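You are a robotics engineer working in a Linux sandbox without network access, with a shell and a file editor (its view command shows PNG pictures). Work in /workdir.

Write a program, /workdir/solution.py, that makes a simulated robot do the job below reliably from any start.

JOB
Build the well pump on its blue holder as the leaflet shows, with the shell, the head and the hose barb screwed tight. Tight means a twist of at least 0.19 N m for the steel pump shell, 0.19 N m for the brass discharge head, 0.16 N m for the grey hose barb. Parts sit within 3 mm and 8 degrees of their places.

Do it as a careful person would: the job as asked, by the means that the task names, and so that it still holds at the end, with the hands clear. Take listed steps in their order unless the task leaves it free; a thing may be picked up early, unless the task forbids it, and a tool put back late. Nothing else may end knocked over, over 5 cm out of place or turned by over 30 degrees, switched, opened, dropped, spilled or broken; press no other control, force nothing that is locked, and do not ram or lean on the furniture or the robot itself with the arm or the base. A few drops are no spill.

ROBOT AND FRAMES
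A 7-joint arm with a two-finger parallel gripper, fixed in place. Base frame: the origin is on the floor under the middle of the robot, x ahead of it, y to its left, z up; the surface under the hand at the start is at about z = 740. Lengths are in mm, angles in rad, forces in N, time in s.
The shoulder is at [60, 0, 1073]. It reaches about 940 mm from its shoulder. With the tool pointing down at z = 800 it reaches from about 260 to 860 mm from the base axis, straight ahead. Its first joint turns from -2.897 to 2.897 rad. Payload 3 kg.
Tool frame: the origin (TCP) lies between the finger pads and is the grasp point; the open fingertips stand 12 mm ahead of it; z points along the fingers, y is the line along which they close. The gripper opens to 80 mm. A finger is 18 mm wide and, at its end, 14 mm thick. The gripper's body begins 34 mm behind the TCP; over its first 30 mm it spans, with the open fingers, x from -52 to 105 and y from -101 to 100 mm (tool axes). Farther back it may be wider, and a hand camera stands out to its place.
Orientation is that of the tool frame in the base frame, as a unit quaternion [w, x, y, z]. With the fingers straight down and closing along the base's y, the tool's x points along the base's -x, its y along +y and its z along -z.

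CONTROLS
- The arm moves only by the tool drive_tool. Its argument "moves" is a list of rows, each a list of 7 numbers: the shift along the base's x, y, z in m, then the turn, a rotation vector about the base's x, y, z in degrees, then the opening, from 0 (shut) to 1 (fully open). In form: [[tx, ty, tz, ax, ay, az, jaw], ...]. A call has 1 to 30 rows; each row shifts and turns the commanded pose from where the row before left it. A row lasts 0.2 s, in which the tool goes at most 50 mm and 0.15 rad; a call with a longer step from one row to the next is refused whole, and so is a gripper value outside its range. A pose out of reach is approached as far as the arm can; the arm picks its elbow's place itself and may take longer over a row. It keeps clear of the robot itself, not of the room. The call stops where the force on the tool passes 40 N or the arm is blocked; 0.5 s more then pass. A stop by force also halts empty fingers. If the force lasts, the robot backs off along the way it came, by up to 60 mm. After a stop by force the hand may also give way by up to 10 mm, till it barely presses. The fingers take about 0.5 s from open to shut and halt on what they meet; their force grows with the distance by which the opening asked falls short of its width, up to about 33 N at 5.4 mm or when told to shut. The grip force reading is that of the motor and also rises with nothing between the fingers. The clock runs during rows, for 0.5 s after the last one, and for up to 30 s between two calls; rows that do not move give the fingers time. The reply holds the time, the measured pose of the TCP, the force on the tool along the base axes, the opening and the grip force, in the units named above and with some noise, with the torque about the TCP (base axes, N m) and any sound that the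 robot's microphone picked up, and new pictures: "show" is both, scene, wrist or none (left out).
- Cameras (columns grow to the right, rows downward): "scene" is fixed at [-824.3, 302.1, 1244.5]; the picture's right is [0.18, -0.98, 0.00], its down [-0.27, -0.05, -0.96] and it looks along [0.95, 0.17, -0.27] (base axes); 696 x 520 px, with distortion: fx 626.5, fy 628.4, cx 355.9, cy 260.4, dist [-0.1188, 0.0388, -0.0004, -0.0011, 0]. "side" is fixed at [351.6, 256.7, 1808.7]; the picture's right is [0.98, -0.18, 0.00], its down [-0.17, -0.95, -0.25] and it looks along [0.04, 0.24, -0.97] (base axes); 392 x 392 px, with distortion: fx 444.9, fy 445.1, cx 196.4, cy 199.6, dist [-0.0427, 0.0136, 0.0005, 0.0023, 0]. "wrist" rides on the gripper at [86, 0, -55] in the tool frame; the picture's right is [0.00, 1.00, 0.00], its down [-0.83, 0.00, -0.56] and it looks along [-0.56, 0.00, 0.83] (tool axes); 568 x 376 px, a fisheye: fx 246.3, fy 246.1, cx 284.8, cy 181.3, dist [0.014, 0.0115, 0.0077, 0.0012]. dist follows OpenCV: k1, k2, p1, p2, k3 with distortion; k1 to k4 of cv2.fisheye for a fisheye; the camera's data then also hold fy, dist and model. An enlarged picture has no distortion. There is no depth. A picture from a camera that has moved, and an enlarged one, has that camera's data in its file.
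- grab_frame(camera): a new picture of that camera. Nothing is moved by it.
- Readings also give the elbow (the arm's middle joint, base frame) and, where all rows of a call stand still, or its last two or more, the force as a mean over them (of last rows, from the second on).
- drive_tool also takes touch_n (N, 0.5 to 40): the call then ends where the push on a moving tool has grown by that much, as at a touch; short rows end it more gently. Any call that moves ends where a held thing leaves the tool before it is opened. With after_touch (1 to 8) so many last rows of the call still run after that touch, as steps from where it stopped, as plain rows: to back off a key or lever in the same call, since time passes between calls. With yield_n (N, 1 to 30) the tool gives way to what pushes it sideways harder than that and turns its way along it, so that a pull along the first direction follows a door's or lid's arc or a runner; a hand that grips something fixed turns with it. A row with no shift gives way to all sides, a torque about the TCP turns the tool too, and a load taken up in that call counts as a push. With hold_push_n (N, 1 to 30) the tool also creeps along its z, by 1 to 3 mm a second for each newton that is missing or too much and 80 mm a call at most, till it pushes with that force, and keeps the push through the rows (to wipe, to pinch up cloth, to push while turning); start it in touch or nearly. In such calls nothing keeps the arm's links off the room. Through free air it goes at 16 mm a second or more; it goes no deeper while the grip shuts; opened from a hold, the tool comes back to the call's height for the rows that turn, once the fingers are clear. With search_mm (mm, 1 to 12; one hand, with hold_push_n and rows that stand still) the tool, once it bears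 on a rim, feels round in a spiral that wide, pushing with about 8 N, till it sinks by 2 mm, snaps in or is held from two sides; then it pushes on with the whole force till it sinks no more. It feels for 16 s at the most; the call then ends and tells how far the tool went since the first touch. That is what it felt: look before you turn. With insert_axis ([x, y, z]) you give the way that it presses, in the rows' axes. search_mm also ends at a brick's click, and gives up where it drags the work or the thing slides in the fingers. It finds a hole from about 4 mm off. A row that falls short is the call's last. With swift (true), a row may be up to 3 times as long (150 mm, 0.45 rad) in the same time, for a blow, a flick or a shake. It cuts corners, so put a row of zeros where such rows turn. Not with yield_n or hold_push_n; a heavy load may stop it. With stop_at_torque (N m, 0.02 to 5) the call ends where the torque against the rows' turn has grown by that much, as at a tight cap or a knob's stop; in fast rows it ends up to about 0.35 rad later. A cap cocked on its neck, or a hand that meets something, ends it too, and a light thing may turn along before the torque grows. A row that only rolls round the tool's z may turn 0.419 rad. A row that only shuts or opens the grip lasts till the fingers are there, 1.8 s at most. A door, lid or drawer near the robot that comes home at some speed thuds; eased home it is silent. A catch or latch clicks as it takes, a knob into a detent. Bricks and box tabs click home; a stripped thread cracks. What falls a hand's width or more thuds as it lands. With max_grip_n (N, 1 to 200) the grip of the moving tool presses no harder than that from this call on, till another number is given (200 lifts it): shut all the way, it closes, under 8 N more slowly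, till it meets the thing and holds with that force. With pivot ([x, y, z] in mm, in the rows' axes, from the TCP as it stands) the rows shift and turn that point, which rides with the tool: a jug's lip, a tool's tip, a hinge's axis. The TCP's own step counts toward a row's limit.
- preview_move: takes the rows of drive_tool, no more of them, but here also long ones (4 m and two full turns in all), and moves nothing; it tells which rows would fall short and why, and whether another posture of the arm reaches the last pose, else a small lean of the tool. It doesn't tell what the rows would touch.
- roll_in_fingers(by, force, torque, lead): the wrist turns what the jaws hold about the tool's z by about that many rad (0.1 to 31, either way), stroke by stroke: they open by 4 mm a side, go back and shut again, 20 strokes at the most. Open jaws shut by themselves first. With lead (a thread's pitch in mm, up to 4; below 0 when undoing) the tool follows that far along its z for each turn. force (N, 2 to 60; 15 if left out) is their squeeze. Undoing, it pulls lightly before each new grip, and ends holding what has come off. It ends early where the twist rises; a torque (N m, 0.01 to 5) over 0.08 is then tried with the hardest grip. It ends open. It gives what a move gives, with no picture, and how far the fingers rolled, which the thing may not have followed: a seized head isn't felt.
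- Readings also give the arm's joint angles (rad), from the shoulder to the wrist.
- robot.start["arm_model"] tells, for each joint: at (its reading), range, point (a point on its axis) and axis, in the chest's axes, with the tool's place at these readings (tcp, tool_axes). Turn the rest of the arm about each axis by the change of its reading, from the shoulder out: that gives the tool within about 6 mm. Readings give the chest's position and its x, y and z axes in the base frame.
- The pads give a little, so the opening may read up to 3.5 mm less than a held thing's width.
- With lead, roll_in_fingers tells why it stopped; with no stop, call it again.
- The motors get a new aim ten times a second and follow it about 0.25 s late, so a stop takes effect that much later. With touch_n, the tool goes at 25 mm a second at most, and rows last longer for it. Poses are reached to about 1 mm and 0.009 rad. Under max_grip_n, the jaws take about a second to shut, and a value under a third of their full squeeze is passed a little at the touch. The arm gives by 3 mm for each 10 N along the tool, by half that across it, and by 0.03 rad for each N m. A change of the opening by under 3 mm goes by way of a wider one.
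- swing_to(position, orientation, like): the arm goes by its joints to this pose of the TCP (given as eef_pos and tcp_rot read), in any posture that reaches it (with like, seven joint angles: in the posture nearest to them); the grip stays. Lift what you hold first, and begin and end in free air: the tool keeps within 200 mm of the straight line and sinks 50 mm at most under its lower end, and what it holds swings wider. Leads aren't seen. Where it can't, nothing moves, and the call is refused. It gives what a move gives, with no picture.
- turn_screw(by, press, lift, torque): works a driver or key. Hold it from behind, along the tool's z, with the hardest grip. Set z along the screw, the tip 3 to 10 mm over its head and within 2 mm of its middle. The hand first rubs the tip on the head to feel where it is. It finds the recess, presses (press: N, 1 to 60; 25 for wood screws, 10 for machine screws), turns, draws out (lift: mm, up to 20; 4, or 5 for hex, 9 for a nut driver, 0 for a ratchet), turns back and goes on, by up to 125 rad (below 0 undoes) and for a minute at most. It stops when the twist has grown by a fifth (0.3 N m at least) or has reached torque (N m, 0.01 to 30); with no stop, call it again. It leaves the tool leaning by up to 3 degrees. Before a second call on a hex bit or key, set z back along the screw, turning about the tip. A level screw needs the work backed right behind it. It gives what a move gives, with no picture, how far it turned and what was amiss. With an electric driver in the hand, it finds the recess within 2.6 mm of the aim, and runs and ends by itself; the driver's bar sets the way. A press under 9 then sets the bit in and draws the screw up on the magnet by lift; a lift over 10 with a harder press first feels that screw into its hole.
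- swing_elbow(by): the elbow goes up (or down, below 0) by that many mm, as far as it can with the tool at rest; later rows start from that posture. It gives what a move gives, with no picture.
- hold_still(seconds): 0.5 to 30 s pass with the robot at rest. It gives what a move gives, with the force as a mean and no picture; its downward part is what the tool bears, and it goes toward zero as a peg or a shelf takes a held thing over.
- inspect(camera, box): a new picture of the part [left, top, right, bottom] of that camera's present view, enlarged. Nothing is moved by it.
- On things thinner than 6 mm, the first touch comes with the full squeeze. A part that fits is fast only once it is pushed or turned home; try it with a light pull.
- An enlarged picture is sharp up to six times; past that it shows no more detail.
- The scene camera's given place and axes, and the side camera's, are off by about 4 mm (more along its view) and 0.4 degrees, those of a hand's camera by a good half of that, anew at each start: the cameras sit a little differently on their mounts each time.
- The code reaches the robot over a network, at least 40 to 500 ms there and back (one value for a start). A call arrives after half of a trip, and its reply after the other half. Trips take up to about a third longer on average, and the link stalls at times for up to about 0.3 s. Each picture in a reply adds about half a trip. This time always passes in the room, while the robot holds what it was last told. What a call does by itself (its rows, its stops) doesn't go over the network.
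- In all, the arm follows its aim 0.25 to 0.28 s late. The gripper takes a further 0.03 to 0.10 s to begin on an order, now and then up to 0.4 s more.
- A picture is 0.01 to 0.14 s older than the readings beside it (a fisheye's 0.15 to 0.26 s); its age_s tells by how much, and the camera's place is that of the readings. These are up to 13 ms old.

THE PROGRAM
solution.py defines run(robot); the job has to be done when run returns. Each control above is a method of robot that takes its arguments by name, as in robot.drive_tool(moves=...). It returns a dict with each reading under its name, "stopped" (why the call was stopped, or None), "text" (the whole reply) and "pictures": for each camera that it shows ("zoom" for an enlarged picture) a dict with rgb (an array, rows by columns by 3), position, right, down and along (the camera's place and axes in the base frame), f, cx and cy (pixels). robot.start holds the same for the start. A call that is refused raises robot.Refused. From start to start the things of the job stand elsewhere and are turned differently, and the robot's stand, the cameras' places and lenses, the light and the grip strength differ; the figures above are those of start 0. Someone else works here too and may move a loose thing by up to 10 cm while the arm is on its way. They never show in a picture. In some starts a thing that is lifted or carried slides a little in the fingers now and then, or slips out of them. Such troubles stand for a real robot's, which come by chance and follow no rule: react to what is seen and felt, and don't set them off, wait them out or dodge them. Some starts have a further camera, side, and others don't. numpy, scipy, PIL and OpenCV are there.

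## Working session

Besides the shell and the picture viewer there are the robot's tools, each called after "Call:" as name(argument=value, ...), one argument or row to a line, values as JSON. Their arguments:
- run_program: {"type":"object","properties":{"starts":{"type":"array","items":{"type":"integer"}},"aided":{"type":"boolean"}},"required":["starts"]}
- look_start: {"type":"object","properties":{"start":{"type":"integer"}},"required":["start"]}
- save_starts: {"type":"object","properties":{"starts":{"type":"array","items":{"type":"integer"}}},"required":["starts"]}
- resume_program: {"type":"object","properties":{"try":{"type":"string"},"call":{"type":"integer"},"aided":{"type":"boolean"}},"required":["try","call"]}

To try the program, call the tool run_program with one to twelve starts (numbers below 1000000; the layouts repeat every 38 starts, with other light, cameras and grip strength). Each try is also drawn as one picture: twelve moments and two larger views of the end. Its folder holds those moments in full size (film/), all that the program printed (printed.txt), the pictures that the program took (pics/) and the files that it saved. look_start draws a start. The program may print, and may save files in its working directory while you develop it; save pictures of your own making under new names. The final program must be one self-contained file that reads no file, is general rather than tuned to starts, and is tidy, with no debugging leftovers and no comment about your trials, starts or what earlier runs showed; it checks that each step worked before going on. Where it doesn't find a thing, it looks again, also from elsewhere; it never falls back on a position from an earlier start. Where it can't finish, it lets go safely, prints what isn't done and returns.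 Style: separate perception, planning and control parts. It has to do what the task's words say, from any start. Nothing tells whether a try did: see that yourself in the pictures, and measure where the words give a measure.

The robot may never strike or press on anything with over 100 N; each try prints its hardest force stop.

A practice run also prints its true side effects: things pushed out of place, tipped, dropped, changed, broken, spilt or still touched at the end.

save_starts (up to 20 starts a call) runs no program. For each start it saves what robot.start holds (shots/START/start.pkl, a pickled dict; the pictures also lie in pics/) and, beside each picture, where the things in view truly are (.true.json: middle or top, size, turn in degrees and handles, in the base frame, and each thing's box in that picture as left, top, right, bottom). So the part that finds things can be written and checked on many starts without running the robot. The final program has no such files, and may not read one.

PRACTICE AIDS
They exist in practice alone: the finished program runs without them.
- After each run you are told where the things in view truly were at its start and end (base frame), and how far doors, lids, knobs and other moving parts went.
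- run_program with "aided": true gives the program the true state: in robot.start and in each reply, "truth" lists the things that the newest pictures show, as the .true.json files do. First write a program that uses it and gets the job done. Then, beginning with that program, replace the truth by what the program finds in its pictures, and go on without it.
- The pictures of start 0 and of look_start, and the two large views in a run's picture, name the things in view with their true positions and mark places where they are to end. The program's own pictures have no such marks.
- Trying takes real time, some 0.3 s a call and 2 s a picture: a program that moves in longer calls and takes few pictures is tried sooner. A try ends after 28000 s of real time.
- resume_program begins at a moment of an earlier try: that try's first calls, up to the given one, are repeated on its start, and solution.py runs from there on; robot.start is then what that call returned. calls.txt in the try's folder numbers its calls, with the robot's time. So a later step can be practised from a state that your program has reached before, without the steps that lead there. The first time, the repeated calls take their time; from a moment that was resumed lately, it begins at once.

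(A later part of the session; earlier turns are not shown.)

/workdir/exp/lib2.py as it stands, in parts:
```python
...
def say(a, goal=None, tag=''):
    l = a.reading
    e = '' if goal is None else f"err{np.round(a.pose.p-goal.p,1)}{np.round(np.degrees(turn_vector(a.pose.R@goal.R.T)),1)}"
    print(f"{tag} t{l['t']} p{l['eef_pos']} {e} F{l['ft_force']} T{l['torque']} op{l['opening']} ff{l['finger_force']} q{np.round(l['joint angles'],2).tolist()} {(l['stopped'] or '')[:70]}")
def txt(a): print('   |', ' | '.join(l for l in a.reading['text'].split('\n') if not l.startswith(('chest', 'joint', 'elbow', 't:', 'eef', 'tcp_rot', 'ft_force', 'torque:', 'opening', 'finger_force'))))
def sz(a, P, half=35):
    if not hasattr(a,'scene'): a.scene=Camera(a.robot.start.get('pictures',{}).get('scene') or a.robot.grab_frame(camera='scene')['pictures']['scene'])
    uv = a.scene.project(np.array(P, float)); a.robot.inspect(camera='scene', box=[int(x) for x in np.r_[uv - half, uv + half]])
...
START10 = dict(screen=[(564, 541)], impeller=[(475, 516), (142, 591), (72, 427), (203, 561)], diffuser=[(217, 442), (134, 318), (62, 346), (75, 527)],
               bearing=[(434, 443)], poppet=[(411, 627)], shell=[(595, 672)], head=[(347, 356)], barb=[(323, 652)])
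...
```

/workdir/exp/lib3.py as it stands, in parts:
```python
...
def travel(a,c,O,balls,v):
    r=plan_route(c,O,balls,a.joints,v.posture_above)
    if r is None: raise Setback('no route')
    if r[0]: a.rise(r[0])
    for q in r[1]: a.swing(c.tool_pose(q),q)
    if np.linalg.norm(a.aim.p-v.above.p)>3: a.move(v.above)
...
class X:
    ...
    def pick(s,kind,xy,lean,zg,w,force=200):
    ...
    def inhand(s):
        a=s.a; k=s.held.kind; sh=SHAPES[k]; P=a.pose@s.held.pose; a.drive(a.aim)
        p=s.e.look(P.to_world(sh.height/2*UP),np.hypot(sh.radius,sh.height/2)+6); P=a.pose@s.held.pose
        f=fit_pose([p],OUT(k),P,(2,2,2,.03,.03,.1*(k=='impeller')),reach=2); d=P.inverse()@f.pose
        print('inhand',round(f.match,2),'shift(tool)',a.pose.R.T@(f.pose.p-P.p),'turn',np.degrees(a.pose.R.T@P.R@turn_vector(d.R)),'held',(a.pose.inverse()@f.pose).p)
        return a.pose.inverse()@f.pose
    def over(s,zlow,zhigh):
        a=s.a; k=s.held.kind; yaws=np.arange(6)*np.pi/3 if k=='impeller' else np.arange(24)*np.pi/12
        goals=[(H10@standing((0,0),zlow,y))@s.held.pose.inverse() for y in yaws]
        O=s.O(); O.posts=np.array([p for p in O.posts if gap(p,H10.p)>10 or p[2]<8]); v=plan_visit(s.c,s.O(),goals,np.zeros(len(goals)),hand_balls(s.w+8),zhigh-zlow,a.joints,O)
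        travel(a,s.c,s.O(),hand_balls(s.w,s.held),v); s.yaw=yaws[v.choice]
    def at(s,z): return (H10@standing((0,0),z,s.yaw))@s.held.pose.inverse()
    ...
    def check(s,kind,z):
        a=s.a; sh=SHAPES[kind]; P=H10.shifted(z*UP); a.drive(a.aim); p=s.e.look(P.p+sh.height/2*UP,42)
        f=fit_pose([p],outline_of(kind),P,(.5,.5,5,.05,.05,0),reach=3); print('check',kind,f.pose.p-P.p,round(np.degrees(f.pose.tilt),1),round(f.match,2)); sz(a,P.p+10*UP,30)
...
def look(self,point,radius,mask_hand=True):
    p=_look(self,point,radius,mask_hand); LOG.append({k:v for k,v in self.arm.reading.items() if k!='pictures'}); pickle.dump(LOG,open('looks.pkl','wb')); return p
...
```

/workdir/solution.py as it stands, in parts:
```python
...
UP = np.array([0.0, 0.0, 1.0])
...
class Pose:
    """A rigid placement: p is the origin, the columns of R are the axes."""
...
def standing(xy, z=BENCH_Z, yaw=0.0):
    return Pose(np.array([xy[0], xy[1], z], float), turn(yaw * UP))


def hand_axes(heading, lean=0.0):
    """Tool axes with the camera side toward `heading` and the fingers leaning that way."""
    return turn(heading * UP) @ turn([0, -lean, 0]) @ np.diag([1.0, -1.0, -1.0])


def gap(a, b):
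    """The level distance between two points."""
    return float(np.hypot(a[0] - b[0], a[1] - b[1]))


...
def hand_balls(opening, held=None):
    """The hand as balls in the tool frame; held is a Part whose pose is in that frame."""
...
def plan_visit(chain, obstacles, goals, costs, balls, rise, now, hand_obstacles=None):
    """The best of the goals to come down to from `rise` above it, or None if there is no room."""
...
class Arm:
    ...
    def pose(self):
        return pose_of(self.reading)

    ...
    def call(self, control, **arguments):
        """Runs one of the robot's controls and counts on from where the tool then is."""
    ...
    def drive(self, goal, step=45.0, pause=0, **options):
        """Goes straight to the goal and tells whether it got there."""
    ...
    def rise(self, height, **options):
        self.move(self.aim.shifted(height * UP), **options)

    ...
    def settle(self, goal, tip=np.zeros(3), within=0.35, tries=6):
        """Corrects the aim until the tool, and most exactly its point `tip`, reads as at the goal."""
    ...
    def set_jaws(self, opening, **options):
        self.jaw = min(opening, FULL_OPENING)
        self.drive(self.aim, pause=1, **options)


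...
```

```bash
cd /workdir; cat exp/lib2.py exp/lib3.py exp/run1.py; cat runs/012_start10/printed.txt
```

```text
# ---------------- experiment helpers ----------------
np.set_printoptions(precision=2, suppress=True, linewidth=200)
def say(a, goal=None, tag=''):
    l = a.reading
    e = '' if goal is None else f"err{np.round(a.pose.p-goal.p,1)}{np.round(np.degrees(turn_vector(a.pose.R@goal.R.T)),1)}"
    print(f"{tag} t{l['t']} p{l['eef_pos']} {e} F{l['ft_force']} T{l['torque']} op{l['opening']} ff{l['finger_force']} q{np.round(l['joint angles'],2).tolist()} {(l['stopped'] or '')[:70]}")
def txt(a): print('   |', ' | '.join(l for l in a.reading['text'].split('\n') if not l.startswith(('chest', 'joint', 'elbow', 't:', 'eef', 'tcp_rot', 'ft_force', 'torque:', 'opening', 'finger_force'))))
def sz(a, P, half=35):
    if not hasattr(a,'scene'): a.scene=Camera(a.robot.start.get('pictures',{}).get('scene') or a.robot.grab_frame(camera='scene')['pictures']['scene'])
    uv = a.scene.project(np.array(P, float)); a.robot.inspect(camera='scene', box=[int(x) for x in np.r_[uv - half, uv + half]])
def view_pose(point, heading, lean, distance, off=0.0):
    R = hand_axes(heading, lean); c = Pose(np.zeros(3), R) @ CAMERA_IN_TOOL
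    return Pose(np.array(point, float) - (c.R @ [0, np.sin(off), np.cos(off)]) * distance - c.p, R)
START10 = dict(screen=[(564, 541)], impeller=[(475, 516), (142, 591), (72, 427), (203, 561)], diffuser=[(217, 442), (134, 318), (62, 346), (75, 527)],
               bearing=[(434, 443)], poppet=[(411, 627)], shell=[(595, 672)], head=[(347, 356)], barb=[(323, 652)])
H10=standing((315.56, 539.42))
def obs10(skip=None, top=908, r=6):
    posts=[[*xy,SHAPES[k].radius,740+SHAPES[k].height] for k,v in START10.items() for xy in v if skip is None or gap(xy,skip)>10]
    posts+=[[*H10.p[:2],33,778],[*H10.p[:2],27,815],[*H10.p[:2],r,top]]
    boxes=[(H10,np.array([60,48,12.])),(H10.shifted([425,-12,0]),np.array([55,90,90.])),(Pose(np.array([296,792,876.]),turn(rad(6)*UP)@turn([rad(60),0,0])),np.array([215,152,6.]))]
    return Obstacles(posts,boxes)
def travel(a,c,O,balls,v):
    r=plan_route(c,O,balls,a.joints,v.posture_above)
    if r is None: raise Setback('no route')
    if r[0]: a.rise(r[0])
    for q in r[1]:
        t=a.reading['t']; d=np.abs(q-a.joints).max(); g=c.tool_pose(q); a.swing(g,q); print('   swing',round(d,2),'dt',round(a.reading['t']-t,1),'dq',np.abs(a.joints-q).max().round(2),np.round(a.pose.p-g.p,1),end=';')
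    a.move(v.above)

M10=np.array([-0.11,2.9,2.95,6.19e-3,2.9e-3,-.39e-3]); H10=standing((315.1,538.1),740.85)
def OUT(k): return impeller_outline if k=='impeller' else outline_of(k)
def travel(a,c,O,balls,v):
    r=plan_route(c,O,balls,a.joints,v.posture_above)
    if r is None: raise Setback('no route')
    if r[0]: a.rise(r[0])
    for q in r[1]: a.swing(c.tool_pose(q),q)
    if np.linalg.norm(a.aim.p-v.above.p)>3: a.move(v.above)
class Hd:
    def __init__(s,kind,pose): s.kind=kind; s.pose=pose
class X:
    def __init__(s,robot):
        s.a=Arm(robot); 
        if 'arm_model' not in robot.start: robot.start.update({k:v for k,v in pickle.load(open('/workdir/shots/10/start.pkl','rb')).items() if k in('arm_model','pictures')})
        s.e=Eye(s.a); s.e.mount=M10; s.c=Chain(robot.start); s.r=5; s.top=907
    def calibrate(s):
        global H10
        a=s.a; e=s.e; e.mount=np.zeros(6); p=H10.p+70*UP; out=bearing_of(p-[60,0,0]); pics=[]; B=hand_balls(50); a.set_jaws(50)
        for hd,lean in [(110,0),(60,30),(300,30),(250,0)]:
            goals=[view_pose(p,out+rad(hd+dh),rad(lean),300,rad(-5)) for dh in (0,-15,15,-30,30)]
            v=plan_visit(s.c,s.O(),goals,np.arange(5)*.3,B,0,a.joints); travel(a,s.c,s.O(),B,v); a.drive(a.aim)
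            pics.append(e.look(p,105)); print(a.reading['tcp_rot'])
        tip=e.look(a.pose.p,45,False); m,q=fingertip_mount(tip,a.pose,a.opening); print('tips',m,q)
        f=fit_pose(pics,holder_outline,H10,(3,3,2,0,0,.05),reach=4,mount=m,marks=[(tip,fingertip_outline(a.opening),a.pose)])
        f=fit_pose(pics,holder_outline,f.pose,(3,3,2,0,0,.05),reach=1,mount=f.mount,marks=[(tip,fingertip_outline(a.opening),a.pose)])
        print('holder',f.pose.p,f.pose.yaw,f.match,f.mount*[1,1,1,1e3,1e3,1e3],[(fit_pose([p],holder_outline,f.pose,(2,2,0,0,0,0)).pose.p-f.pose.p)[:2] for p in pics]); H10=f.pose; e.mount=f.mount; s.top=H10.p[2]+166
    def O(s,skip=None): return obs10(skip,s.top,s.r)
    def pick(s,kind,xy,lean,zg,w,force=200):
        a=s.a; sh=SHAPES[kind]; B=hand_balls(w+14); hs=np.arange(24)*np.pi/12
        goals=[Pose(np.array([*xy,H10.p[2]+zg]),hand_axes(h,rad(lean))) for h in hs]
        v=plan_visit(s.c,s.O(),goals,np.zeros(24),B,45,a.joints,s.O(xy))
        a.set_jaws(w+14); travel(a,s.c,s.O(),B,v); a.drive(a.aim)
        p=s.e.look(np.array([*xy,740+sh.height/2]),np.hypot(sh.radius,sh.height/2)+6)
        f=fit_standing(p,outline_of(kind),standing(xy,H10.p[2],hs[v.choice]),5)
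        if kind=='impeller':
            f=max((fit_pose([p],impeller_outline,f.pose.nudged([0,0,0,0,0,y]),(2,2,0,0,0,.3)) for y in rad([-20,0,20])),key=lambda f:f.match)
        print(kind,'seen',f.pose.p,round(np.degrees(f.pose.yaw)),round(f.match,2),'heading',round(np.degrees(hs[v.choice])))
        if f.match<.3: raise Setback('not there')
        g=Pose(f.pose.p+zg*UP,v.pose.R); a.settle(g,tries=3); a.set_jaws(0,max_grip_n=force); say(a,g,'gripped')
        held=a.pose.inverse()@f.pose; held=held.shifted([0,-held.to_world(zg*UP)[1],0]); s.held=Hd(kind,held); s.w=a.opening
        START10[kind].remove(xy); a.rise(45)
    def inhand(s):
        a=s.a; k=s.held.kind; sh=SHAPES[k]; P=a.pose@s.held.pose; a.drive(a.aim)
        p=s.e.look(P.to_world(sh.height/2*UP),np.hypot(sh.radius,sh.height/2)+6); P=a.pose@s.held.pose
        f=fit_pose([p],OUT(k),P,(2,2,2,.03,.03,.1*(k=='impeller')),reach=2); d=P.inverse()@f.pose
        print('inhand',round(f.match,2),'shift(tool)',a.pose.R.T@(f.pose.p-P.p),'turn',np.degrees(a.pose.R.T@P.R@turn_vector(d.R)),'held',(a.pose.inverse()@f.pose).p)
        return a.pose.inverse()@f.pose
    def over(s,zlow,zhigh):
        a=s.a; k=s.held.kind; yaws=np.arange(6)*np.pi/3 if k=='impeller' else np.arange(24)*np.pi/12
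        goals=[(H10@standing((0,0),zlow,y))@s.held.pose.inverse() for y in yaws]
        O=s.O(); O.posts=np.array([p for p in O.posts if gap(p,H10.p)>10 or p[2]<8]); v=plan_visit(s.c,s.O(),goals,np.zeros(len(goals)),hand_balls(s.w+8),zhigh-zlow,a.joints,O)
        travel(a,s.c,s.O(),hand_balls(s.w,s.held),v); s.yaw=yaws[v.choice]
    def at(s,z): return (H10@standing((0,0),z,s.yaw))@s.held.pose.inverse()
    def z(s): return (s.a.pose@s.held.pose).p-H10.p
    def check(s,kind,z):
        a=s.a; sh=SHAPES[kind]; P=H10.shifted(z*UP); a.drive(a.aim); p=s.e.look(P.p+sh.height/2*UP,42)
        f=fit_pose([p],outline_of(kind),P,(.5,.5,5,.05,.05,0),reach=3); print('check',kind,f.pose.p-P.p,round(np.degrees(f.pose.tilt),1),round(f.match,2)); sz(a,P.p+10*UP,30)
import pickle

_look=Eye.look; LOG=[]
def look(self,point,radius,mask_hand=True):
    p=_look(self,point,radius,mask_hand); LOG.append({k:v for k,v in self.arm.reading.items() if k!='pictures'}); pickle.dump(LOG,open('looks.pkl','wb')); return p
Eye.look=look
def run(robot):
    x=X(robot); a=x.a; x.calibrate()
    def put(kind,gate,low,seat,use=True):
        x.over(low,174); h=x.inhand()
        if use: x.held.pose=h
        if gate<160: a.move(x.at(gate+3))
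        a.settle(x.at(gate),tip=x.held.pose.p); x.e.look((a.pose@x.held.pose).p,40)
        a.drive(x.at(low),step=3,touch_n=10); say(a,None,'down'); print('z',x.z())
        a.set_jaws(x.w+8); a.rise(174-low); x.check(kind,seat)
    x.pick('screen',START10['screen'][0],43,18,52,20); put('screen',73,61,38)
    for n in range(4):
        x.pick('impeller',START10['impeller'][0],0,21,15,20); put('impeller',168,max(118,75+20*n),75+20*n)
        xy=START10['diffuser'][0]
        x.pick('diffuser',xy,43 if n<2 else 0,17.5 if n<2 else 24,47,20); put('diffuser',79+20*n,69+20*n+(6 if n==2 else 0),70+20*n)
    x.pick('bearing',START10['bearing'][0],0,24,18,20); put('bearing',168,149,150)
[-0.002, 0.046, 0.999, 0.0]
[-0.23, 0.448, 0.855, 0.122]
[-0.011, 0.965, 0.04, 0.259]
[0.001, 0.922, -0.387, 0.0]
tips [0.25 2.41 3.51 0.   0.   0.  ] 0.9883780596068549
holder [314.98 537.94 740.11] -0.004110570382468717 0.8019507911493793 [0.2  3.02 3.12 6.73 1.81 2.71] [array([ 0.01, -0.07]), array([-0.01,  0.12]), array([-0.08, -0.2 ]), array([0.1 , 0.14])]
screen seen [563.82 541.78 740.11] -15 0.39 heading 345
gripped t25.4 p[563.7, 541.5, 758.2] err[-0.1 -0.3  0.1][ 0.   0.2 -0.1] F[-0.5, -0.1, -0.4] T[0.01, 0.03, -0.03] op52.7 ff19.2 q[0.87, 1.0, 0.06, 1.43, -1.2, 0.79, -1.05] 
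inhand 0.69 shift(tool) [ 0.68  0.05 -0.57] turn [ 0.54 -1.4   0.5 ] held [-11.58   0.05  12.72]
down t38.5 p[314.6, 538.3, 818.5]  F[-4.6, -1.4, 1.5] T[-0.04, 0.08, 0.02] op52.7 ff19.1 q[1.19, 0.55, 0.08, 2.05, -1.32, 0.8, -0.79] 
z [ 0.14  0.05 61.19]
check screen [-1.19  0.14  0.94] 2.5 0.46
impeller seen [474.41 516.74 740.11] -40 0.7 heading 300
gripped t52.4 p[474.7, 516.4, 761.5] err[ 0.3 -0.3  0.4][0.  0.  0.1] F[-0.3, -0.6, 0.7] T[0.02, 0.03, 0.06] op14.5 ff17.7 q[0.57, 0.85, 0.35, 1.71, -0.43, 0.66, -0.94] 
inhand 0.68 shift(tool) [ 1.63 -0.12 -0.7 ] turn [ 0.6   1.02 -0.06] held [ 1.2  -0.12 20.68]
down t63.7 p[315.1, 537.9, 880.0]  F[-2.0, 0.6, -0.9] T[0.0, 0.03, 0.01] op14.5 ff18.7 q[1.06, 0.4, 0.07, 2.06, -0.01, 0.68, -0.62] 
z [  0.13  -0.93 119.19]
check impeller [ 0.39 -0.81  2.2 ] 0.5 0.6
diffuser seen [216.75 441.5  740.11] -45 0.79 heading 315
gripped t77.3 p[216.5, 441.6, 758.0] err[-0.3  0.1  0.4][ 0.1 -0.1 -0.2] F[-0.1, 0.0, -0.9] T[0.02, 0.0, 0.02] op46.8 ff17.3 q[1.27, 0.63, 0.15, 2.1, -0.78, 1.09, -0.34] 
inhand 0.78 shift(tool) [-0.16  0.19 -0.08] turn [-0.23 -0.32 -0.22] held [-12.17   0.23  13.17]
down t89.0 p[314.8, 539.1, 830.0]  F[-3.7, -2.4, 5.8] T[-0.13, 0.09, 0.0] op46.8 ff17.2 q[1.19, 0.64, 0.13, 1.84, -0.91, 1.13, -0.7] 
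z [-0.14  0.94 71.95]
check diffuser [-0.84  1.05 -0.38] 1.7 0.85
impeller seen [141.99 591.05 740.11] -64 0.76 heading 315
gripped t102.8 p[142.1, 591.3, 761.5] err[0.1 0.3 0.4][ 0.   0.1 -0. ] F[0.5, -0.1, -0.3] T[-0.03, 0.01, 0.02] op14.6 ff17.9 q[1.39, 0.66, 0.04, 2.0, -0.05, 0.48, -0.89] 
inhand 0.77 shift(tool) [-0.62 -0.06  0.39] turn [ 0.15  1.49 -0.44] held [-0.48 -0.07 21.78]
down t116.7 p[315.1, 537.7, 880.8]  F[-3.0, 1.8, 1.5] T[-0.03, 0.03, 0.0] op14.6 ff18.0 q[1.12, 0.4, 0.01, 2.06, 0.04, 0.68, -1.32] 
z [ -0.66   0.5  118.93]
check impeller [ 0.34 -0.87  1.97] 0.8 0.69
diffuser seen [133.51 318.48 740.11] -60 0.76 heading 300
gripped t130.7 p[133.2, 318.2, 757.9] err[-0.3 -0.3  0.3][ 0.   0.  -0.2] F[0.2, -0.1, -0.1] T[-0.02, 0.05, 0.02] op47.5 ff16.6 q[1.58, 0.44, -0.06, 2.47, -0.44, 0.94, -0.18] 
inhand 0.72 shift(tool) [ 0.25 -0.03 -0.49] turn [0.08 0.32 0.08] held [-11.95  -0.04  12.46]
down t143.7 p[315.6, 537.7, 848.0]  F[0.3, -0.8, 6.0] T[0.07, -0.06, 0.02] op47.5 ff16.7 q[1.2, 0.53, 0.1, 1.98, -1.06, 0.96, -0.8] 
z [ 0.35 -0.16 90.63]
check diffuser [-0.67  0.09 -0.33] 1.7 0.74
impeller seen [ 72.09 427.23 740.11] -62 0.65 heading 315
gripped t158.1 p[71.7, 427.7, 760.7] err[-0.4  0.5 -0.4][ 0.1 -0.   0.2] F[-1.4, 0.8, 0.1] T[-0.02, -0.01, 0.01] op14.6 ff16.9 q[1.5, 0.39, 0.02, 2.59, -0.07, 0.16, -0.76] 
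inhand 0.78 shift(tool) [-0.56 -0.03  0.64] turn [ 0.15  1.58 -1.14] held [ 0.06  0.01 21.23]
down t169.4 p[314.4, 538.5, 879.6]  F[-0.2, -0.5, -1.1] T[0.02, 0.03, 0.02] op14.6 ff16.1 q[1.1, 0.4, 0.03, 2.06, 0.02, 0.67, -1.25] 
z [ -0.88   0.92 118.26]
check impeller [ 0.44 -0.31  2.02] 0.6 0.67
diffuser seen [ 61.9  345.48 740.11] -15 0.62 heading 345
gripped t181.3 p[61.8, 345.7, 764.3] err[-0.1  0.2  0.2][ 0.   0.1 -0.2] F[0.3, -0.7, 0.4] T[-0.05, 0.0, -0.03] op47.1 ff16.3 q[1.52, 0.28, 0.02, 2.84, -0.11, 0.02, -1.23] 
inhand 0.78 shift(tool) [ 0.39  0.1  -0.26] turn [-0.14 -0.47  0.  ] held [ 0.59  0.1  23.93]
down t194.0 p[314.3, 539.5, 879.2]  F[0.3, 0.5, 0.1] T[0.0, -0.02, -0.01] op47.1 ff16.6 q[1.14, 0.41, -0.01, 2.05, -0.0, 0.69, -1.22] 
z [ -0.21   1.02 115.16]
check diffuser [ 0.7  -0.6   0.63] 0.3 0.6
impeller seen [202.65 561.31 740.11] -49 0.72 heading 315
gripped t207.5 p[202.9, 561.9, 761.0] err[ 0.3  0.6 -0.1][-0.1 -0.2 -0. ] F[-0.3, 0.2, 0.2] T[0.02, 0.0, -0.01] op13.2 ff18.4 q[1.29, 0.63, 0.03, 2.07, -0.05, 0.44, -1.0] 
inhand 0.84 shift(tool) [-0.42 -0.05  0.36] turn [ 0.22  1.17 -3.42] held [-0.26 -0.02 21.25]
down t221.6 p[314.9, 538.1, 896.5]  F[-3.2, 3.9, 1.4] T[0.03, 0.01, 0.02] op13.2 ff17.9 q[1.12, 0.37, 0.0, 2.05, 0.02, 0.71, -0.99] 
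z [ -0.41   0.71 135.14]
check impeller [-0.06 -0.03  0.41] 1.8 0.67
diffuser seen [ 74.53 526.94 740.11] -30 0.71 heading 330
gripped t233.8 p[74.6, 527.5, 764.1] err[ 0.1  0.6 -0. ][-0.1 -0.2 -0. ] F[0.2, 0.6, 0.5] T[0.01, 0.02, 0.06] op47.0 ff18.8 q[1.55, 0.53, -0.0, 2.26, -0.0, 0.35, -1.07] 
inhand 0.74 shift(tool) [ 0.36  0.1  -0.43] turn [-0.18 -0.21 -0.  ] held [ 0.48  0.12 23.56]
down t246.7 p[314.5, 538.5, 894.1]  F[0.2, 0.2, 0.4] T[-0.03, -0.01, 0.01] op47.0 ff18.2 q[1.12, 0.38, 0.01, 2.05, -0.01, 0.72, -0.95] stopped in row 4: the force on the tool changed by as much as was aske
z [ -0.25  -0.02 130.43]
check diffuser [-0.18 -0.32  0.56] 0.4 0.77
bearing seen [433.69 443.61 740.11] -75 0.67 heading 285
gripped t259.3 p[434.1, 443.4, 763.7] err[ 0.4 -0.2 -0.4][ 0.2  0.  -0. ] F[-0.4, -0.5, 0.0] T[0.01, 0.03, -0.01] op17.2 ff16.9 q[0.88, 0.62, -0.01, 2.07, 0.02, 0.45, -0.98] 
inhand 0.82 shift(tool) [ 0.18  0.01 -0.5 ] turn [-0.13 -0.54  0.  ] held [-0.06  0.02 23.08]
down t267.4 p[315.2, 538.3, 913.4]  F[-0.3, -0.6, 0.8] T[0.0, 0.01, 0.0] op17.2 ff17.0 q[1.1, 0.34, 0.02, 2.04, -0.02, 0.76, -0.95] stopped in row 7: the force on the tool changed by as much as was aske
z [  0.35   0.25 150.2 ]
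check bearing [ 0.38 -0.03  0.39] 0.2 0.79
```

View /workdir/start0/pics/000_scene.png

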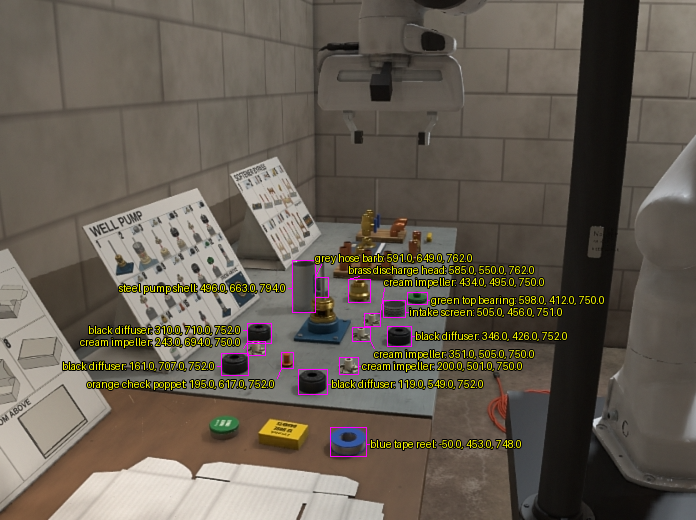

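```bash
cd /workdir; ls runs/012_start10 runs/012_start10/film | head -40; ls runs/012_start10/pics | tail -8; tail -3 runs/012_start10/calls.txt; ls pics; cat tools/dev.py tools/truth.py tools/mont.py; cat /tmp/hold.py; cat shots/10/pics/*wrist*.true.json | head -c 1500
```

```text
runs/012_start10:
calls.txt
film
film.png
looks.pkl
pics
printed.txt
solution.py

runs/012_start10/film:
00_0s.png
01_19s.png
02_41s.png
03_58s.png
04_75s.png
05_91s.png
06_117s.png
07_139s.png
08_164s.png
09_192s.png
10_237s.png
11_270s.png
308_zoom.json
308_zoom.png
311_zoom.json
311_zoom.png
317_zoom.json
317_zoom.png
318_zoom.json
318_zoom.png
281 269.9 s drive_tool
282 270.0 s inspect
283 270.1 s inspect
import sys,glob,json,pickle,os,time
from PIL import Image
exec('\n'.join(open(f).read() for f in sorted(glob.glob('/workdir/src/*.py'))))
def loaddata(f):
    f=f.rsplit('.',1)[0]; p=json.load(open(f+'.json')); p['rgb']=np.array(Image.open(f+'.png').convert('RGB')); return p
def loadpic(f,mount=None):
    p=Picture(loaddata(f))
    if mount is not None: p.pose=p.given.nudged(mount)
    return p
def draw(pic,outline,pose,im=None,col=(255,0,0),gamma=.7):
    if im is None: im=(255*(pic.rgb/255)**gamma).astype(np.uint8)
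    _,px,_=placed_edges(pic,outline,pose)
    for u,v in px: cv2.circle(im,(int(u*16),int(v*16)),14,col,-1,cv2.LINE_AA,4)
    return im
def tile(ims,n,out='/tmp/a.png',scale=1):
    ims=[cv2.resize(i,None,fx=scale,fy=scale,interpolation=cv2.INTER_AREA) for i in ims]
    h=max(i.shape[0] for i in ims); w=max(i.shape[1] for i in ims); M=np.zeros((h*(-(-len(ims)//n)),w*n,3),np.uint8)
    for k,i in enumerate(ims): M[k//n*h:k//n*h+i.shape[0],k%n*w:k%n*w+i.shape[1]]=i
    Image.fromarray(M).save(out)
def text(im,s,y=16,col=(255,255,0),sc=.55): cv2.putText(im,s,(3,y),0,sc,col,1,cv2.LINE_AA); return im
M10=np.array([-0.2271,2.3164,2.7921,.0043,.0033,.0003])
import json,pickle,numpy as np
KINDS=['screen','impeller','diffuser','bearing','poppet','shell','head','barb']
def kind(name):
    for k in KINDS:
        if name.endswith(k): return k
def load(s):
    d=pickle.load(open(f'/workdir/shots/{s}/start.pkl','rb'))
    T={}
    for cam in d['pictures']:
        for x in json.load(open(f'/workdir/shots/{s}/pics/000_{cam}.true.json'))['things']:
            T[(x['name'],tuple(x['centre']))]=x
    return d,list(T.values())
import sys
from PIL import Image, ImageDraw
def mont(files,out,n,scale=1.0,label=True):
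    ims=[Image.open(f).convert('RGB') for f in files]
    w=int(max(i.size[0] for i in ims)*scale);h=int(max(i.size[1] for i in ims)*scale)
    M=Image.new('RGB',(w*n,h*((len(ims)+n-1)//n)))
    for i,im in enumerate(ims):
        im=im.resize((int(im.size[0]*scale),int(im.size[1]*scale)),Image.LANCZOS)
        if label: ImageDraw.Draw(im).text((3,3),'/'.join(files[i].split('/')[-3:]),fill=(255,255,0))
        M.paste(im,((i%n)*w,(i//n)*h))
    M.save(out)
if __name__=='__main__':
    mont(sys.argv[4:],sys.argv[1],int(sys.argv[2]),float(sys.argv[3]))
exec(open('/workdir/tools/dev.py').read())
exec(open('/workdir/exp/lib1.py').read())
sys.path.insert(0,'/workdir/tools'); import truth
from scipy.ndimage import maximum_filter
def holder_guesses(picture):
    smooth = cv2.GaussianBlur(picture.log, (0, 0), 1.0)
    warmth = smooth[..., 0] - smooth[..., 2]
    warmth -= np.median(warmth)
    blue, brass = ((-warmth - 0.25) / 0.35).clip(0, 1), ((warmth - 0.15) / 0.35).clip(0, 1)
    spots = grid_shifts(950, 8)
    spots = spots[np.hypot(spots[:, 0], spots[:, 1]) < 950] + BENCH_Z * UP
    spots = spots[picture.shows(spots)]
    def share(mask, points):
        return sample(mask, picture.project(spots[:, None] + points)).mean(axis=1)
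    score = (share(blue, ring(44, PLATE_TOP, 10)[0]) * share(brass, ring(14, 62, 6)[0]) * (1 - share(blue, ring(100, 0, 10)[0])) ** 2)
    guesses = []
    while len(guesses) < 3 and len(score) and score.max() > 0.05:
        best = score.argmax(); guesses.append((float(score[best]), spots[best]))
        score[np.linalg.norm(spots - spots[best], axis=1) < 120] = 0
    return guesses
out={}
for s in range(38):
    d,T=truth.load(s); t=time.time(); r={}
    for cam in ('scene','wrist'):
        r[cam]=holder_guesses(Picture(d['pictures'][cam]))
    p=Picture(d['pictures']['side']); g=max(r['wrist']+r['scene'],key=lambda c:c[0])[1]; g=max((fit_standing(p,holder_outline,standing(g,740,y),45) for y in np.arange(0,np.pi,np.pi/4)),key=lambda f:f.match).pose.p
    best=max((fit_pose([p],holder_outline,standing(g,740,y),(8,8,0,0,0,.3),reach=12) for y in np.arange(0,np.pi,np.pi/8)),key=lambda f:f.match)
    # correct by the parts' truth
    offs=[fit_standing(p,outline_of('diffuser'),standing(x['centre']),14).pose.p[:2]-x['centre'][:2] for x in T if truth.kind(x['name'])=='diffuser']
    H=best.pose.p[:2]-np.median(offs,0); y=best.pose.yaw
    if (turn(y*UP)[:2,1]@H)<0: y+=np.pi
    out[s]=(H,wrap(y)); 
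    print(s,H.round(),round(np.degrees(wrap(y))),round(np.hypot(*(H-[60,0]))),round(best.match,2),{c:[(round(a,2),round(gap(b,H))) for a,b in v] for c,v in r.items()},round(time.time()-t,1))
pickle.dump(out,open('/workdir/tools/holders.pkl','wb'))
{"time_s": 0.0, "things": [{"name": "intake screen", "centre": [564.0, 541.0, 751.0], "size": [53.0, 53.0, 22.0], "yaw": -106.0, "tilt": 0, "foot_top_z": [740.0, 762.0], "box": [461, 156, 483, 179]}, {"name": "cream impeller", "centre": [142.0, 591.0, 750.0], "size": [36.0, 36.0, 20.0], "yaw": 176.0, "tilt": 0, "foot_top_z": [740.0, 760.0], "box": [518, -25, 549, 10]}, {"name": "black diffuser", "centre": [62.0, 346.0, 752.0], "size": [47.0, 47.0, 24.0], "yaw": 171.0, "tilt": 0, "foot_top_z": [740.0, 764.0], "box": [425, -94, 466, -66]}, {"name": "cream impeller", "centre": [475.0, 516.0, 750.0], "size": [36.0, 36.0, 20.0], "yaw": 20.0, "tilt": 0, "foot_top_z": [740.0, 760.0], "box": [468, 124, 483, 141]}, {"name": "black diffuser", "centre": [134.0, 318.0, 752.0], "size": [47.0, 47.0, 24.0], "yaw": 179.0, "tilt": 0, "foot_top_z": [740.0, 764.0], "box": [403, -78, 453, -32]}, {"name": "cream impeller", "centre": [72.0, 427.0, 750.0], "size": [36.0, 36.0, 20.0], "yaw": -60.0, "tilt": 0, "foot_top_z": [740.0, 760.0], "box": [462, -82, 498, -50]}, {"name": "black diffuser", "centre": [75.0, 527.0, 752.0], "size": [47.0, 47.0, 24.0], "yaw": 45.0, "tilt": 0, "foot_top_z": [740.0, 764.0], "box": [498, -67, 535, -29]}, {"name": "cream impeller", "centre": [203.0, 561.0, 750.0], "size": [36.0, 36.0, 20.0], "yaw": 72.0, "tilt": 0, "foot_top_z": [740.0, 760.0], "box": [506, 1, 533, 32]}, {"name": "black diffuser", "centre": [217.0, 442.0, 752.0], "size": [47.0, 47.0, 24.0], "yaw": -87.
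```

```bash
cd /workdir; cat > exp/run2.py <<'EOF'
def resume(robot, placed):
    global H10
    x=X(robot); a=x.a
    H10=standing((314.98,537.94),740.11,-0.004); x.e.mount=np.array([0.2,3.02,3.12,6.73e-3,1.81e-3,2.71e-3])
    for k in placed: START10[k]=[]
    x.r=26; x.top=911
    return x,a
def run(robot):
    x,a=resume(robot,['screen','impeller','diffuser','bearing'])
    say(a,None,'start')
    x.pick('shell',START10['shell'][0],0,92,52,25)
    x.over(60,180); h=x.inhand(); x.held.pose=h
    a.settle(x.at(172),tip=x.held.pose.p); sz(a,H10.p+170*UP,40); x.e.look((a.pose@x.held.pose).p,50)
    for z in (160,150,130,100,75,55):
        ok=a.drive(x.at(z),step=3,touch_n=10); say(a,None,'down'); print('z',x.z())
        if not ok: break
    txt(a)
    sz(a,H10.p+70*UP,40)
EOF
cat src/*.py exp/lib2.py exp/lib3.py exp/run2.py > solution.py
```

```text
(no output)
```

Call:
resume_program(
  try="012_start10",
  call=283,
)

```text
start 10: the program crashed; ended at 272 s after 2 calls; force stops 0; side effects: none; picture: runs/013_start10/film.png
truly, at the start (base frame, mm): intake screen middle [564.0, 541.0, 751.0], turned -106.0 degrees; cream impeller middle [142.0, 591.0, 750.0], turned 176.0 degrees; black diffuser middle [62.0, 346.0, 752.0], turned 171.0 degrees; cream impeller middle [475.0, 516.0, 750.0], turned 20.0 degrees; black diffuser middle [134.0, 318.0, 752.0], turned 179.0 degrees; cream impeller middle [72.0, 427.0, 750.0], turned -60.0 degrees; black diffuser middle [75.0, 527.0, 752.0], turned 45.0 degrees; cream impeller middle [203.0, 561.0, 750.0], turned 72.0 degrees; black diffuser middle [217.0, 442.0, 752.0], turned -87.0 degrees; green top bearing middle [434.0, 443.0, 750.0], turned -3.0 degrees; orange check poppet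 middle [411.0, 627.0, 752.0], turned 16.0 degrees; steel pump shell middle [595.0, 672.0, 794.0], turned 157.0 degrees; brass discharge head middle [347.0, 356.0, 762.0], turned -176.0 degrees; grey hose barb middle [323.0, 652.0, 762.0], turned -142.0 degrees
truly, at the end (base frame, mm): intake screen middle [315.0, 538.0, 789.0], turned -98.0 degrees; cream impeller middle [315.0, 538.0, 845.0], turned 180.0 degrees; black diffuser middle [315.0, 538.0, 862.0], turned 140.0 degrees; cream impeller middle [315.0, 538.0, 825.0], turned 0.0 degrees; black diffuser middle [315.0, 538.0, 842.0], turned -136.0 degrees; cream impeller middle [315.0, 538.0, 865.0], turned -60.0 degrees; black diffuser middle [315.0, 538.0, 882.0], turned 14.0 degrees; cream impeller middle [315.0, 538.0, 885.0], turned 59.0 degrees; black diffuser middle [315.0, 538.0, 822.0], turned -73.0 degrees; green top bearing middle [315.0, 538.0, 900.0], turned 12.0 degrees; orange check poppet middle [411.0, 627.0, 752.0], turned 16.0 degrees; steel pump shell middle [595.0, 672.0, 794.0], turned 157.0 degrees; brass discharge head middle [347.0, 356.0, 762.0], turned -176.0 degrees; grey hose barb middle [323.0, 652.0, 762.0], turned -142.0 degrees; well pump leaflet middle [294.0, 814.0, 873.0], turned 6.0 degrees; long copper riser middle [708.0, 574.0, 782.0], turned 0.0 degrees
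start t270.1 p[315.5, 537.4, 938.2]  F[-0.5, 1.0, 0.2] T[0.03, 0.0, 0.03] op25.6 ff0.0 q[1.1, 0.3, 0.03, 2.03, -0.02, 0.81, -0.95] 
Traceback (most recent call last):
  File "solution.py", line 923, in run
    x.pick('shell',START10['shell'][0],0,92,52,25)
    ~~~~~~^^^^^^^^^^^^^^^^^^^^^^^^^^^^^^^^^^^^^^^^
  File "solution.py", line 881, in pick
    a.set_jaws(w+14); travel(a,s.c,s.O(),B,v); a.drive(a.aim)
                      ~~~~~~^^^^^^^^^^^^^^^^^
  File "solution.py", line 853, in travel
    r=plan_route(c,O,balls,a.joints,v.posture_above)
                                    ^^^^^^^^^^^^^^^
AttributeError: 'NoneType' object has no attribute 'posture_above'
```

```bash
cd /workdir; sed -i "s/x.pick('shell',START10\['shell'\]\[0\],0,92,52,25)/x.pick('shell',START10['shell'][0],43,88,52,30)/" exp/run2.py
cat src/*.py exp/lib2.py exp/lib3.py exp/run2.py > solution.py
```

```text
(no output)
```

Call:
resume_program(
  try="012_start10",
  call=283,
)

```text
start 10: the program ran to its end; ended at 299 s after 27 calls; force stops 0; side effects: wp shell is still touched; picture: runs/014_start10/film.png
truly, at the start (base frame, mm): intake screen middle [564.0, 541.0, 751.0], turned -106.0 degrees; cream impeller middle [142.0, 591.0, 750.0], turned 176.0 degrees; black diffuser middle [62.0, 346.0, 752.0], turned 171.0 degrees; cream impeller middle [475.0, 516.0, 750.0], turned 20.0 degrees; black diffuser middle [134.0, 318.0, 752.0], turned 179.0 degrees; cream impeller middle [72.0, 427.0, 750.0], turned -60.0 degrees; black diffuser middle [75.0, 527.0, 752.0], turned 45.0 degrees; cream impeller middle [203.0, 561.0, 750.0], turned 72.0 degrees; black diffuser middle [217.0, 442.0, 752.0], turned -87.0 degrees; green top bearing middle [434.0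, 443.0, 750.0], turned -3.0 degrees; orange check poppet middle [411.0, 627.0, 752.0], turned 16.0 degrees; steel pump shell middle [595.0, 672.0, 794.0], turned 157.0 degrees; brass discharge head middle [347.0, 356.0, 762.0], turned -176.0 degrees; grey hose barb middle [323.0, 652.0, 762.0], turned -142.0 degrees
truly, at the end (base frame, mm): intake screen middle [315.0, 538.0, 789.0], turned -98.0 degrees; black diffuser middle [316.0, 538.0, 862.0], turned 140.0 degrees; black diffuser middle [315.0, 538.0, 842.0], turned -136.0 degrees; black diffuser middle [315.0, 538.0, 822.0], turned -73.0 degrees; green top bearing middle [315.0, 538.0, 900.0], turned 12.0 degrees; orange check poppet middle [411.0, 627.0, 752.0], turned 16.0 degrees; steel pump shell middle [315.0, 538.0, 859.0], turned 157.0 degrees; brass discharge head middle [347.0, 356.0, 762.0], turned -176.0 degrees; grey hose barb middle [323.0, 652.0, 762.0], turned -142.0 degrees; well pump leaflet middle [294.0, 814.0, 873.0], turned 6.0 degrees; long copper riser middle [708.0, 574.0, 782.0], turned 0.0 degrees; short copper riser middle [708.0, 518.0, 772.0], turned 0.0 degrees; short copper riser middle [708.0, 462.0, 772.0], turned 0.0 degrees; yellow gasket carton middle [-100.0, 500.0, 749.0], turned 84.0 degrees; green lubricant tin middle [-100.0, 593.0, 749.0], turned 8.0 degrees; wooden pipe holder middle [735.0, 518.0, 749.0], turned 0.0 degrees
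start t270.1 p[315.5, 537.4, 938.2]  F[-0.5, 1.0, 0.2] T[0.03, 0.0, 0.03] op25.6 ff0.0 q[1.1, 0.3, 0.03, 2.03, -0.02, 0.81, -0.95] 
shell seen [594.36 672.3  740.11] 30 0.69 heading 30
gripped t280.6 p[594.4, 671.9, 828.0] err[ 0.  -0.4 -0.1][-0.1 -0.2 -0. ] F[-0.4, 0.0, -0.1] T[0.0, -0.03, -0.03] op53.5 ff28.0 q[0.8, 1.15, 0.14, 1.08, -1.1, 0.36, -1.91] 
inhand 0.63 shift(tool) [-0.17 -0.43 -0.25] turn [ 0.2  -0.18  0.19] held [-60.11  -0.63  64.03]
down t288.8 p[315.5, 537.9, 988.8]  F[0.8, 0.5, -1.0] T[-0.03, 0.02, 0.02] op53.5 ff28.0 q[1.0, 0.12, 0.13, 2.27, -1.35, 0.43, -1.35] 
z [  0.23   0.11 160.86]
down t290.2 p[315.2, 537.6, 979.1]  F[0.0, -0.1, -2.7] T[0.02, -0.01, -0.01] op53.5 ff28.1 q[1.0, 0.14, 0.13, 2.26, -1.39, 0.43, -1.31] 
z [ -0.07  -0.19 151.16]
down t292.2 p[314.9, 537.8, 957.7]  F[0.0, 0.4, -1.7] T[-0.01, -0.03, -0.01] op53.5 ff28.8 q[1.01, 0.18, 0.13, 2.26, -1.47, 0.43, -1.23] 
z [ -0.25  -0.06 129.76]
down t294.7 p[315.6, 538.4, 927.2]  F[-0.2, 0.3, -2.1] T[0.01, 0.01, 0.01] op53.5 ff28.3 q[1.09, 0.25, 0.04, 2.23, -1.57, 0.41, -1.11] 
z [ 0.45  0.54 99.26]
down t297.1 p[315.6, 538.7, 902.2]  F[-0.7, -0.1, -1.1] T[-0.03, 0.01, 0.02] op53.5 ff27.6 q[1.1, 0.31, 0.03, 2.21, -1.65, 0.41, -1.02] 
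z [ 0.33  0.91 74.26]
down t299.0 p[314.8, 537.9, 892.7]  F[-0.3, -0.3, 0.2] T[0.05, -0.02, 0.02] op53.5 ff27.3 q[1.1, 0.33, 0.04, 2.21, -1.69, 0.42, -0.98] stopped in row 6: the force on the tool changed by as much as was aske
z [-0.37  0.37 64.76]
   | stopped in row 6: the force on the tool changed by as much as was asked; the commanded pose now lies on the row's line, as far along as the tool got
```

```bash
cd /workdir; cat > exp/run2.py <<'EOF'
def resume(robot, placed):
    global H10
    x=X(robot); a=x.a
    H10=standing((314.98,537.94),740.11,-0.004); x.e.mount=np.array([0.2,3.02,3.12,6.73e-3,1.81e-3,2.71e-3])
    for k in placed: START10[k]=[]
    x.r=26; x.top=915
    return x,a
def vertical(x,zg,w,rise=40):
    a=x.a; B=hand_balls(w+14); hs=np.arange(24)*np.pi/12
    goals=[Pose(H10.p+zg*UP,hand_axes(h)) for h in hs]
    O=x.O(); O.posts=np.array([p for p in O.posts if gap(p,H10.p)>10])
    v=plan_visit(x.c,x.O(),goals,np.zeros(24),B,rise,a.joints,O)
    a.set_jaws(w+14); travel(a,x.c,x.O(),B,v); return v
def run(robot):
    x,a=resume(robot,['screen','impeller','diffuser','bearing','shell'])
    a.jaw=0
    a.set_jaws(66); a.rise(60)
    x.check('shell',65)
    v=vertical(x,157,52); x.check('shell',65)
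    a.settle(v.pose); say(a,v.pose,'at')
    for k in range(3):
        a.call('roll_in_fingers',by=31,force=20,torque=0.3,lead=1.5); say(a,v.pose,'roll'); txt(a); sz(a,H10.p+70*UP,40)
        if 'tight' in a.reading['text'] or 'twist' in a.reading['text']: break
    a.jaw=66; a.rise(60); x.check('shell',60)
EOF
cat src/*.py exp/lib2.py exp/lib3.py exp/run2.py > solution.py; tail -3 runs/014_start10/calls.txt
```

```text
308 297.1 s drive_tool
309 299.0 s drive_tool
310 299.0 s inspect
```

Call:
resume_program(
  try="014_start10",
  call=310,
)

```text
start 10: the program ran to its end; ended at 381 s after 19 calls; force stops 0; side effects: none; picture: runs/015_start10/film.png
truly, at the start (base frame, mm): intake screen middle [564.0, 541.0, 751.0], turned -106.0 degrees; cream impeller middle [142.0, 591.0, 750.0], turned 176.0 degrees; black diffuser middle [62.0, 346.0, 752.0], turned 171.0 degrees; cream impeller middle [475.0, 516.0, 750.0], turned 20.0 degrees; black diffuser middle [134.0, 318.0, 752.0], turned 179.0 degrees; cream impeller middle [72.0, 427.0, 750.0], turned -60.0 degrees; black diffuser middle [75.0, 527.0, 752.0], turned 45.0 degrees; cream impeller middle [203.0, 561.0, 750.0], turned 72.0 degrees; black diffuser middle [217.0, 442.0, 752.0], turned -87.0 degrees; green top bearing middle [434.0, 443.0, 750.0], turned -3.0 degrees; orange check poppet middle [411.0, 627.0, 752.0], turned 16.0 degrees; steel pump shell middle [595.0, 672.0, 794.0], turned 157.0 degrees; brass discharge head middle [347.0, 356.0, 762.0], turned -176.0 degrees; grey hose barb middle [323.0, 652.0, 762.0], turned -142.0 degrees
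truly, at the end (base frame, mm): intake screen middle [315.0, 538.0, 789.0], turned -98.0 degrees; black diffuser middle [316.0, 538.0, 862.0], turned 140.0 degrees; black diffuser middle [315.0, 538.0, 842.0], turned -136.0 degrees; black diffuser middle [315.0, 538.0, 822.0], turned -73.0 degrees; green top bearing middle [315.0, 538.0, 900.0], turned 12.0 degrees; orange check poppet middle [411.0, 627.0, 752.0], turned 16.0 degrees; steel pump shell middle [315.0, 538.0, 855.0], turned 163.0 degrees; brass discharge head middle [347.0, 356.0, 762.0], turned -176.0 degrees; grey hose barb middle [323.0, 652.0, 762.0], turned -142.0 degrees; well pump leaflet middle [294.0, 814.0, 873.0], turned 6.0 degrees; long copper riser middle [708.0, 574.0, 782.0], turned 0.0 degrees; short copper riser middle [708.0, 518.0, 772.0], turned 0.0 degrees; short copper riser middle [708.0, 462.0, 772.0], turned 0.0 degrees
check shell [-0.03 -0.13 -0.27] 0.1 0.51
check shell [ 0.42 -0.31  1.49] 0.2 0.74
at t308.5 p[314.7, 537.9, 897.0] err[-0.3 -0.  -0.1][-0.  -0.1 -0. ] F[0.1, 0.5, -0.9] T[-0.01, 0.03, -0.01] op65.4 ff0.0 q[1.08, 0.37, 0.05, 2.05, -0.03, 0.72, -1.21] 
roll t378.4 p[315.9, 538.2, 891.6] err[ 0.9  0.3 -5.5][   0.6   -0.4 -120.6] F[0.5, -0.4, -0.3] T[0.01, -0.01, 0.01] op67.8 ff0.0 q[1.21, 0.38, -0.08, 2.05, 0.03, 0.71, 0.86] the twist at the wrist rose to the torque asked for
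   | mean force: [0.01, -0.01, -0.03] | fingers rolled: 18.361 | strokes: 8 | stopped: the twist at the wrist rose to the torque asked for
check shell [-0.36 -0.13  0.45] 0.5 0.64
```

View /workdir/runs/015_start10/film.png

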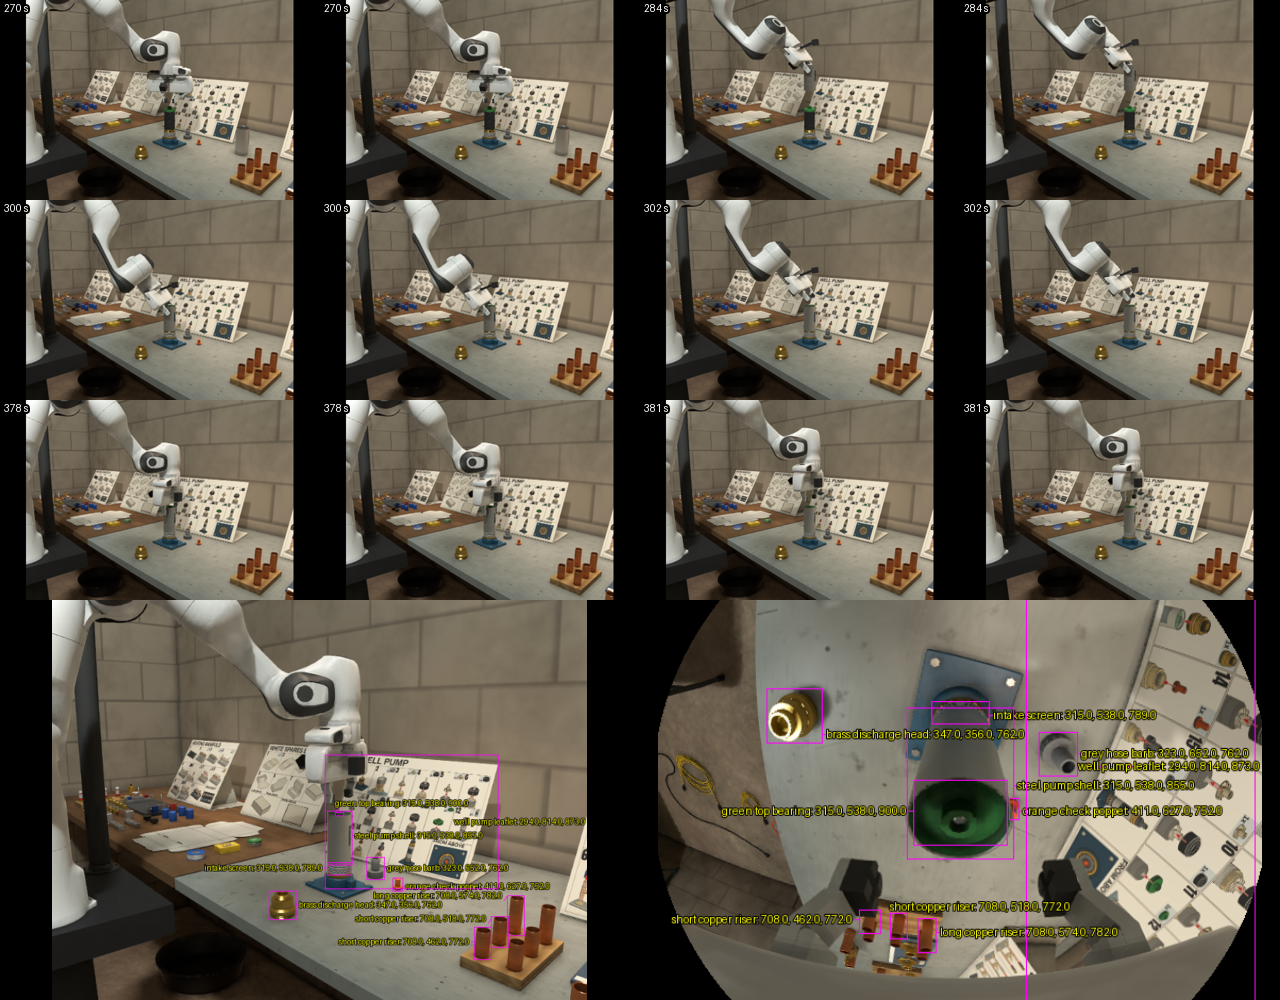

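```bash
cd /workdir; tail -22 runs/015_start10/calls.txt; ls runs/015_start10/pics; python tools/mont.py /tmp/a.png 4 0.7 runs/015_start10/pics/*.png
```

```text
308 297.1 s drive_tool
309 299.0 s drive_tool
310 299.0 s inspect
311 299.1 s grab_frame
312 300.4 s drive_tool
313 301.4 s drive_tool
314 302.1 s drive_tool
315 302.2 s inspect
316 302.4 s grab_frame
317 302.5 s inspect
318 303.6 s drive_tool
319 306.5 s swing_to
320 307.2 s drive_tool
321 307.3 s inspect
322 307.5 s inspect
323 308.5 s drive_tool
324 378.4 s roll_in_fingers
325 378.5 s inspect
326 379.5 s drive_tool
327 380.3 s drive_tool
328 380.4 s inspect
329 380.6 s inspect
349_zoom.json
349_zoom.png
350_wrist.json
350_wrist.png
355_zoom.json
355_zoom.png
356_scene.json
356_scene.png
357_zoom.json
357_zoom.png
361_zoom.json
361_zoom.png
362_zoom.json
362_zoom.png
366_zoom.json
366_zoom.png
369_zoom.json
369_zoom.png
370_zoom.json
370_zoom.png
```

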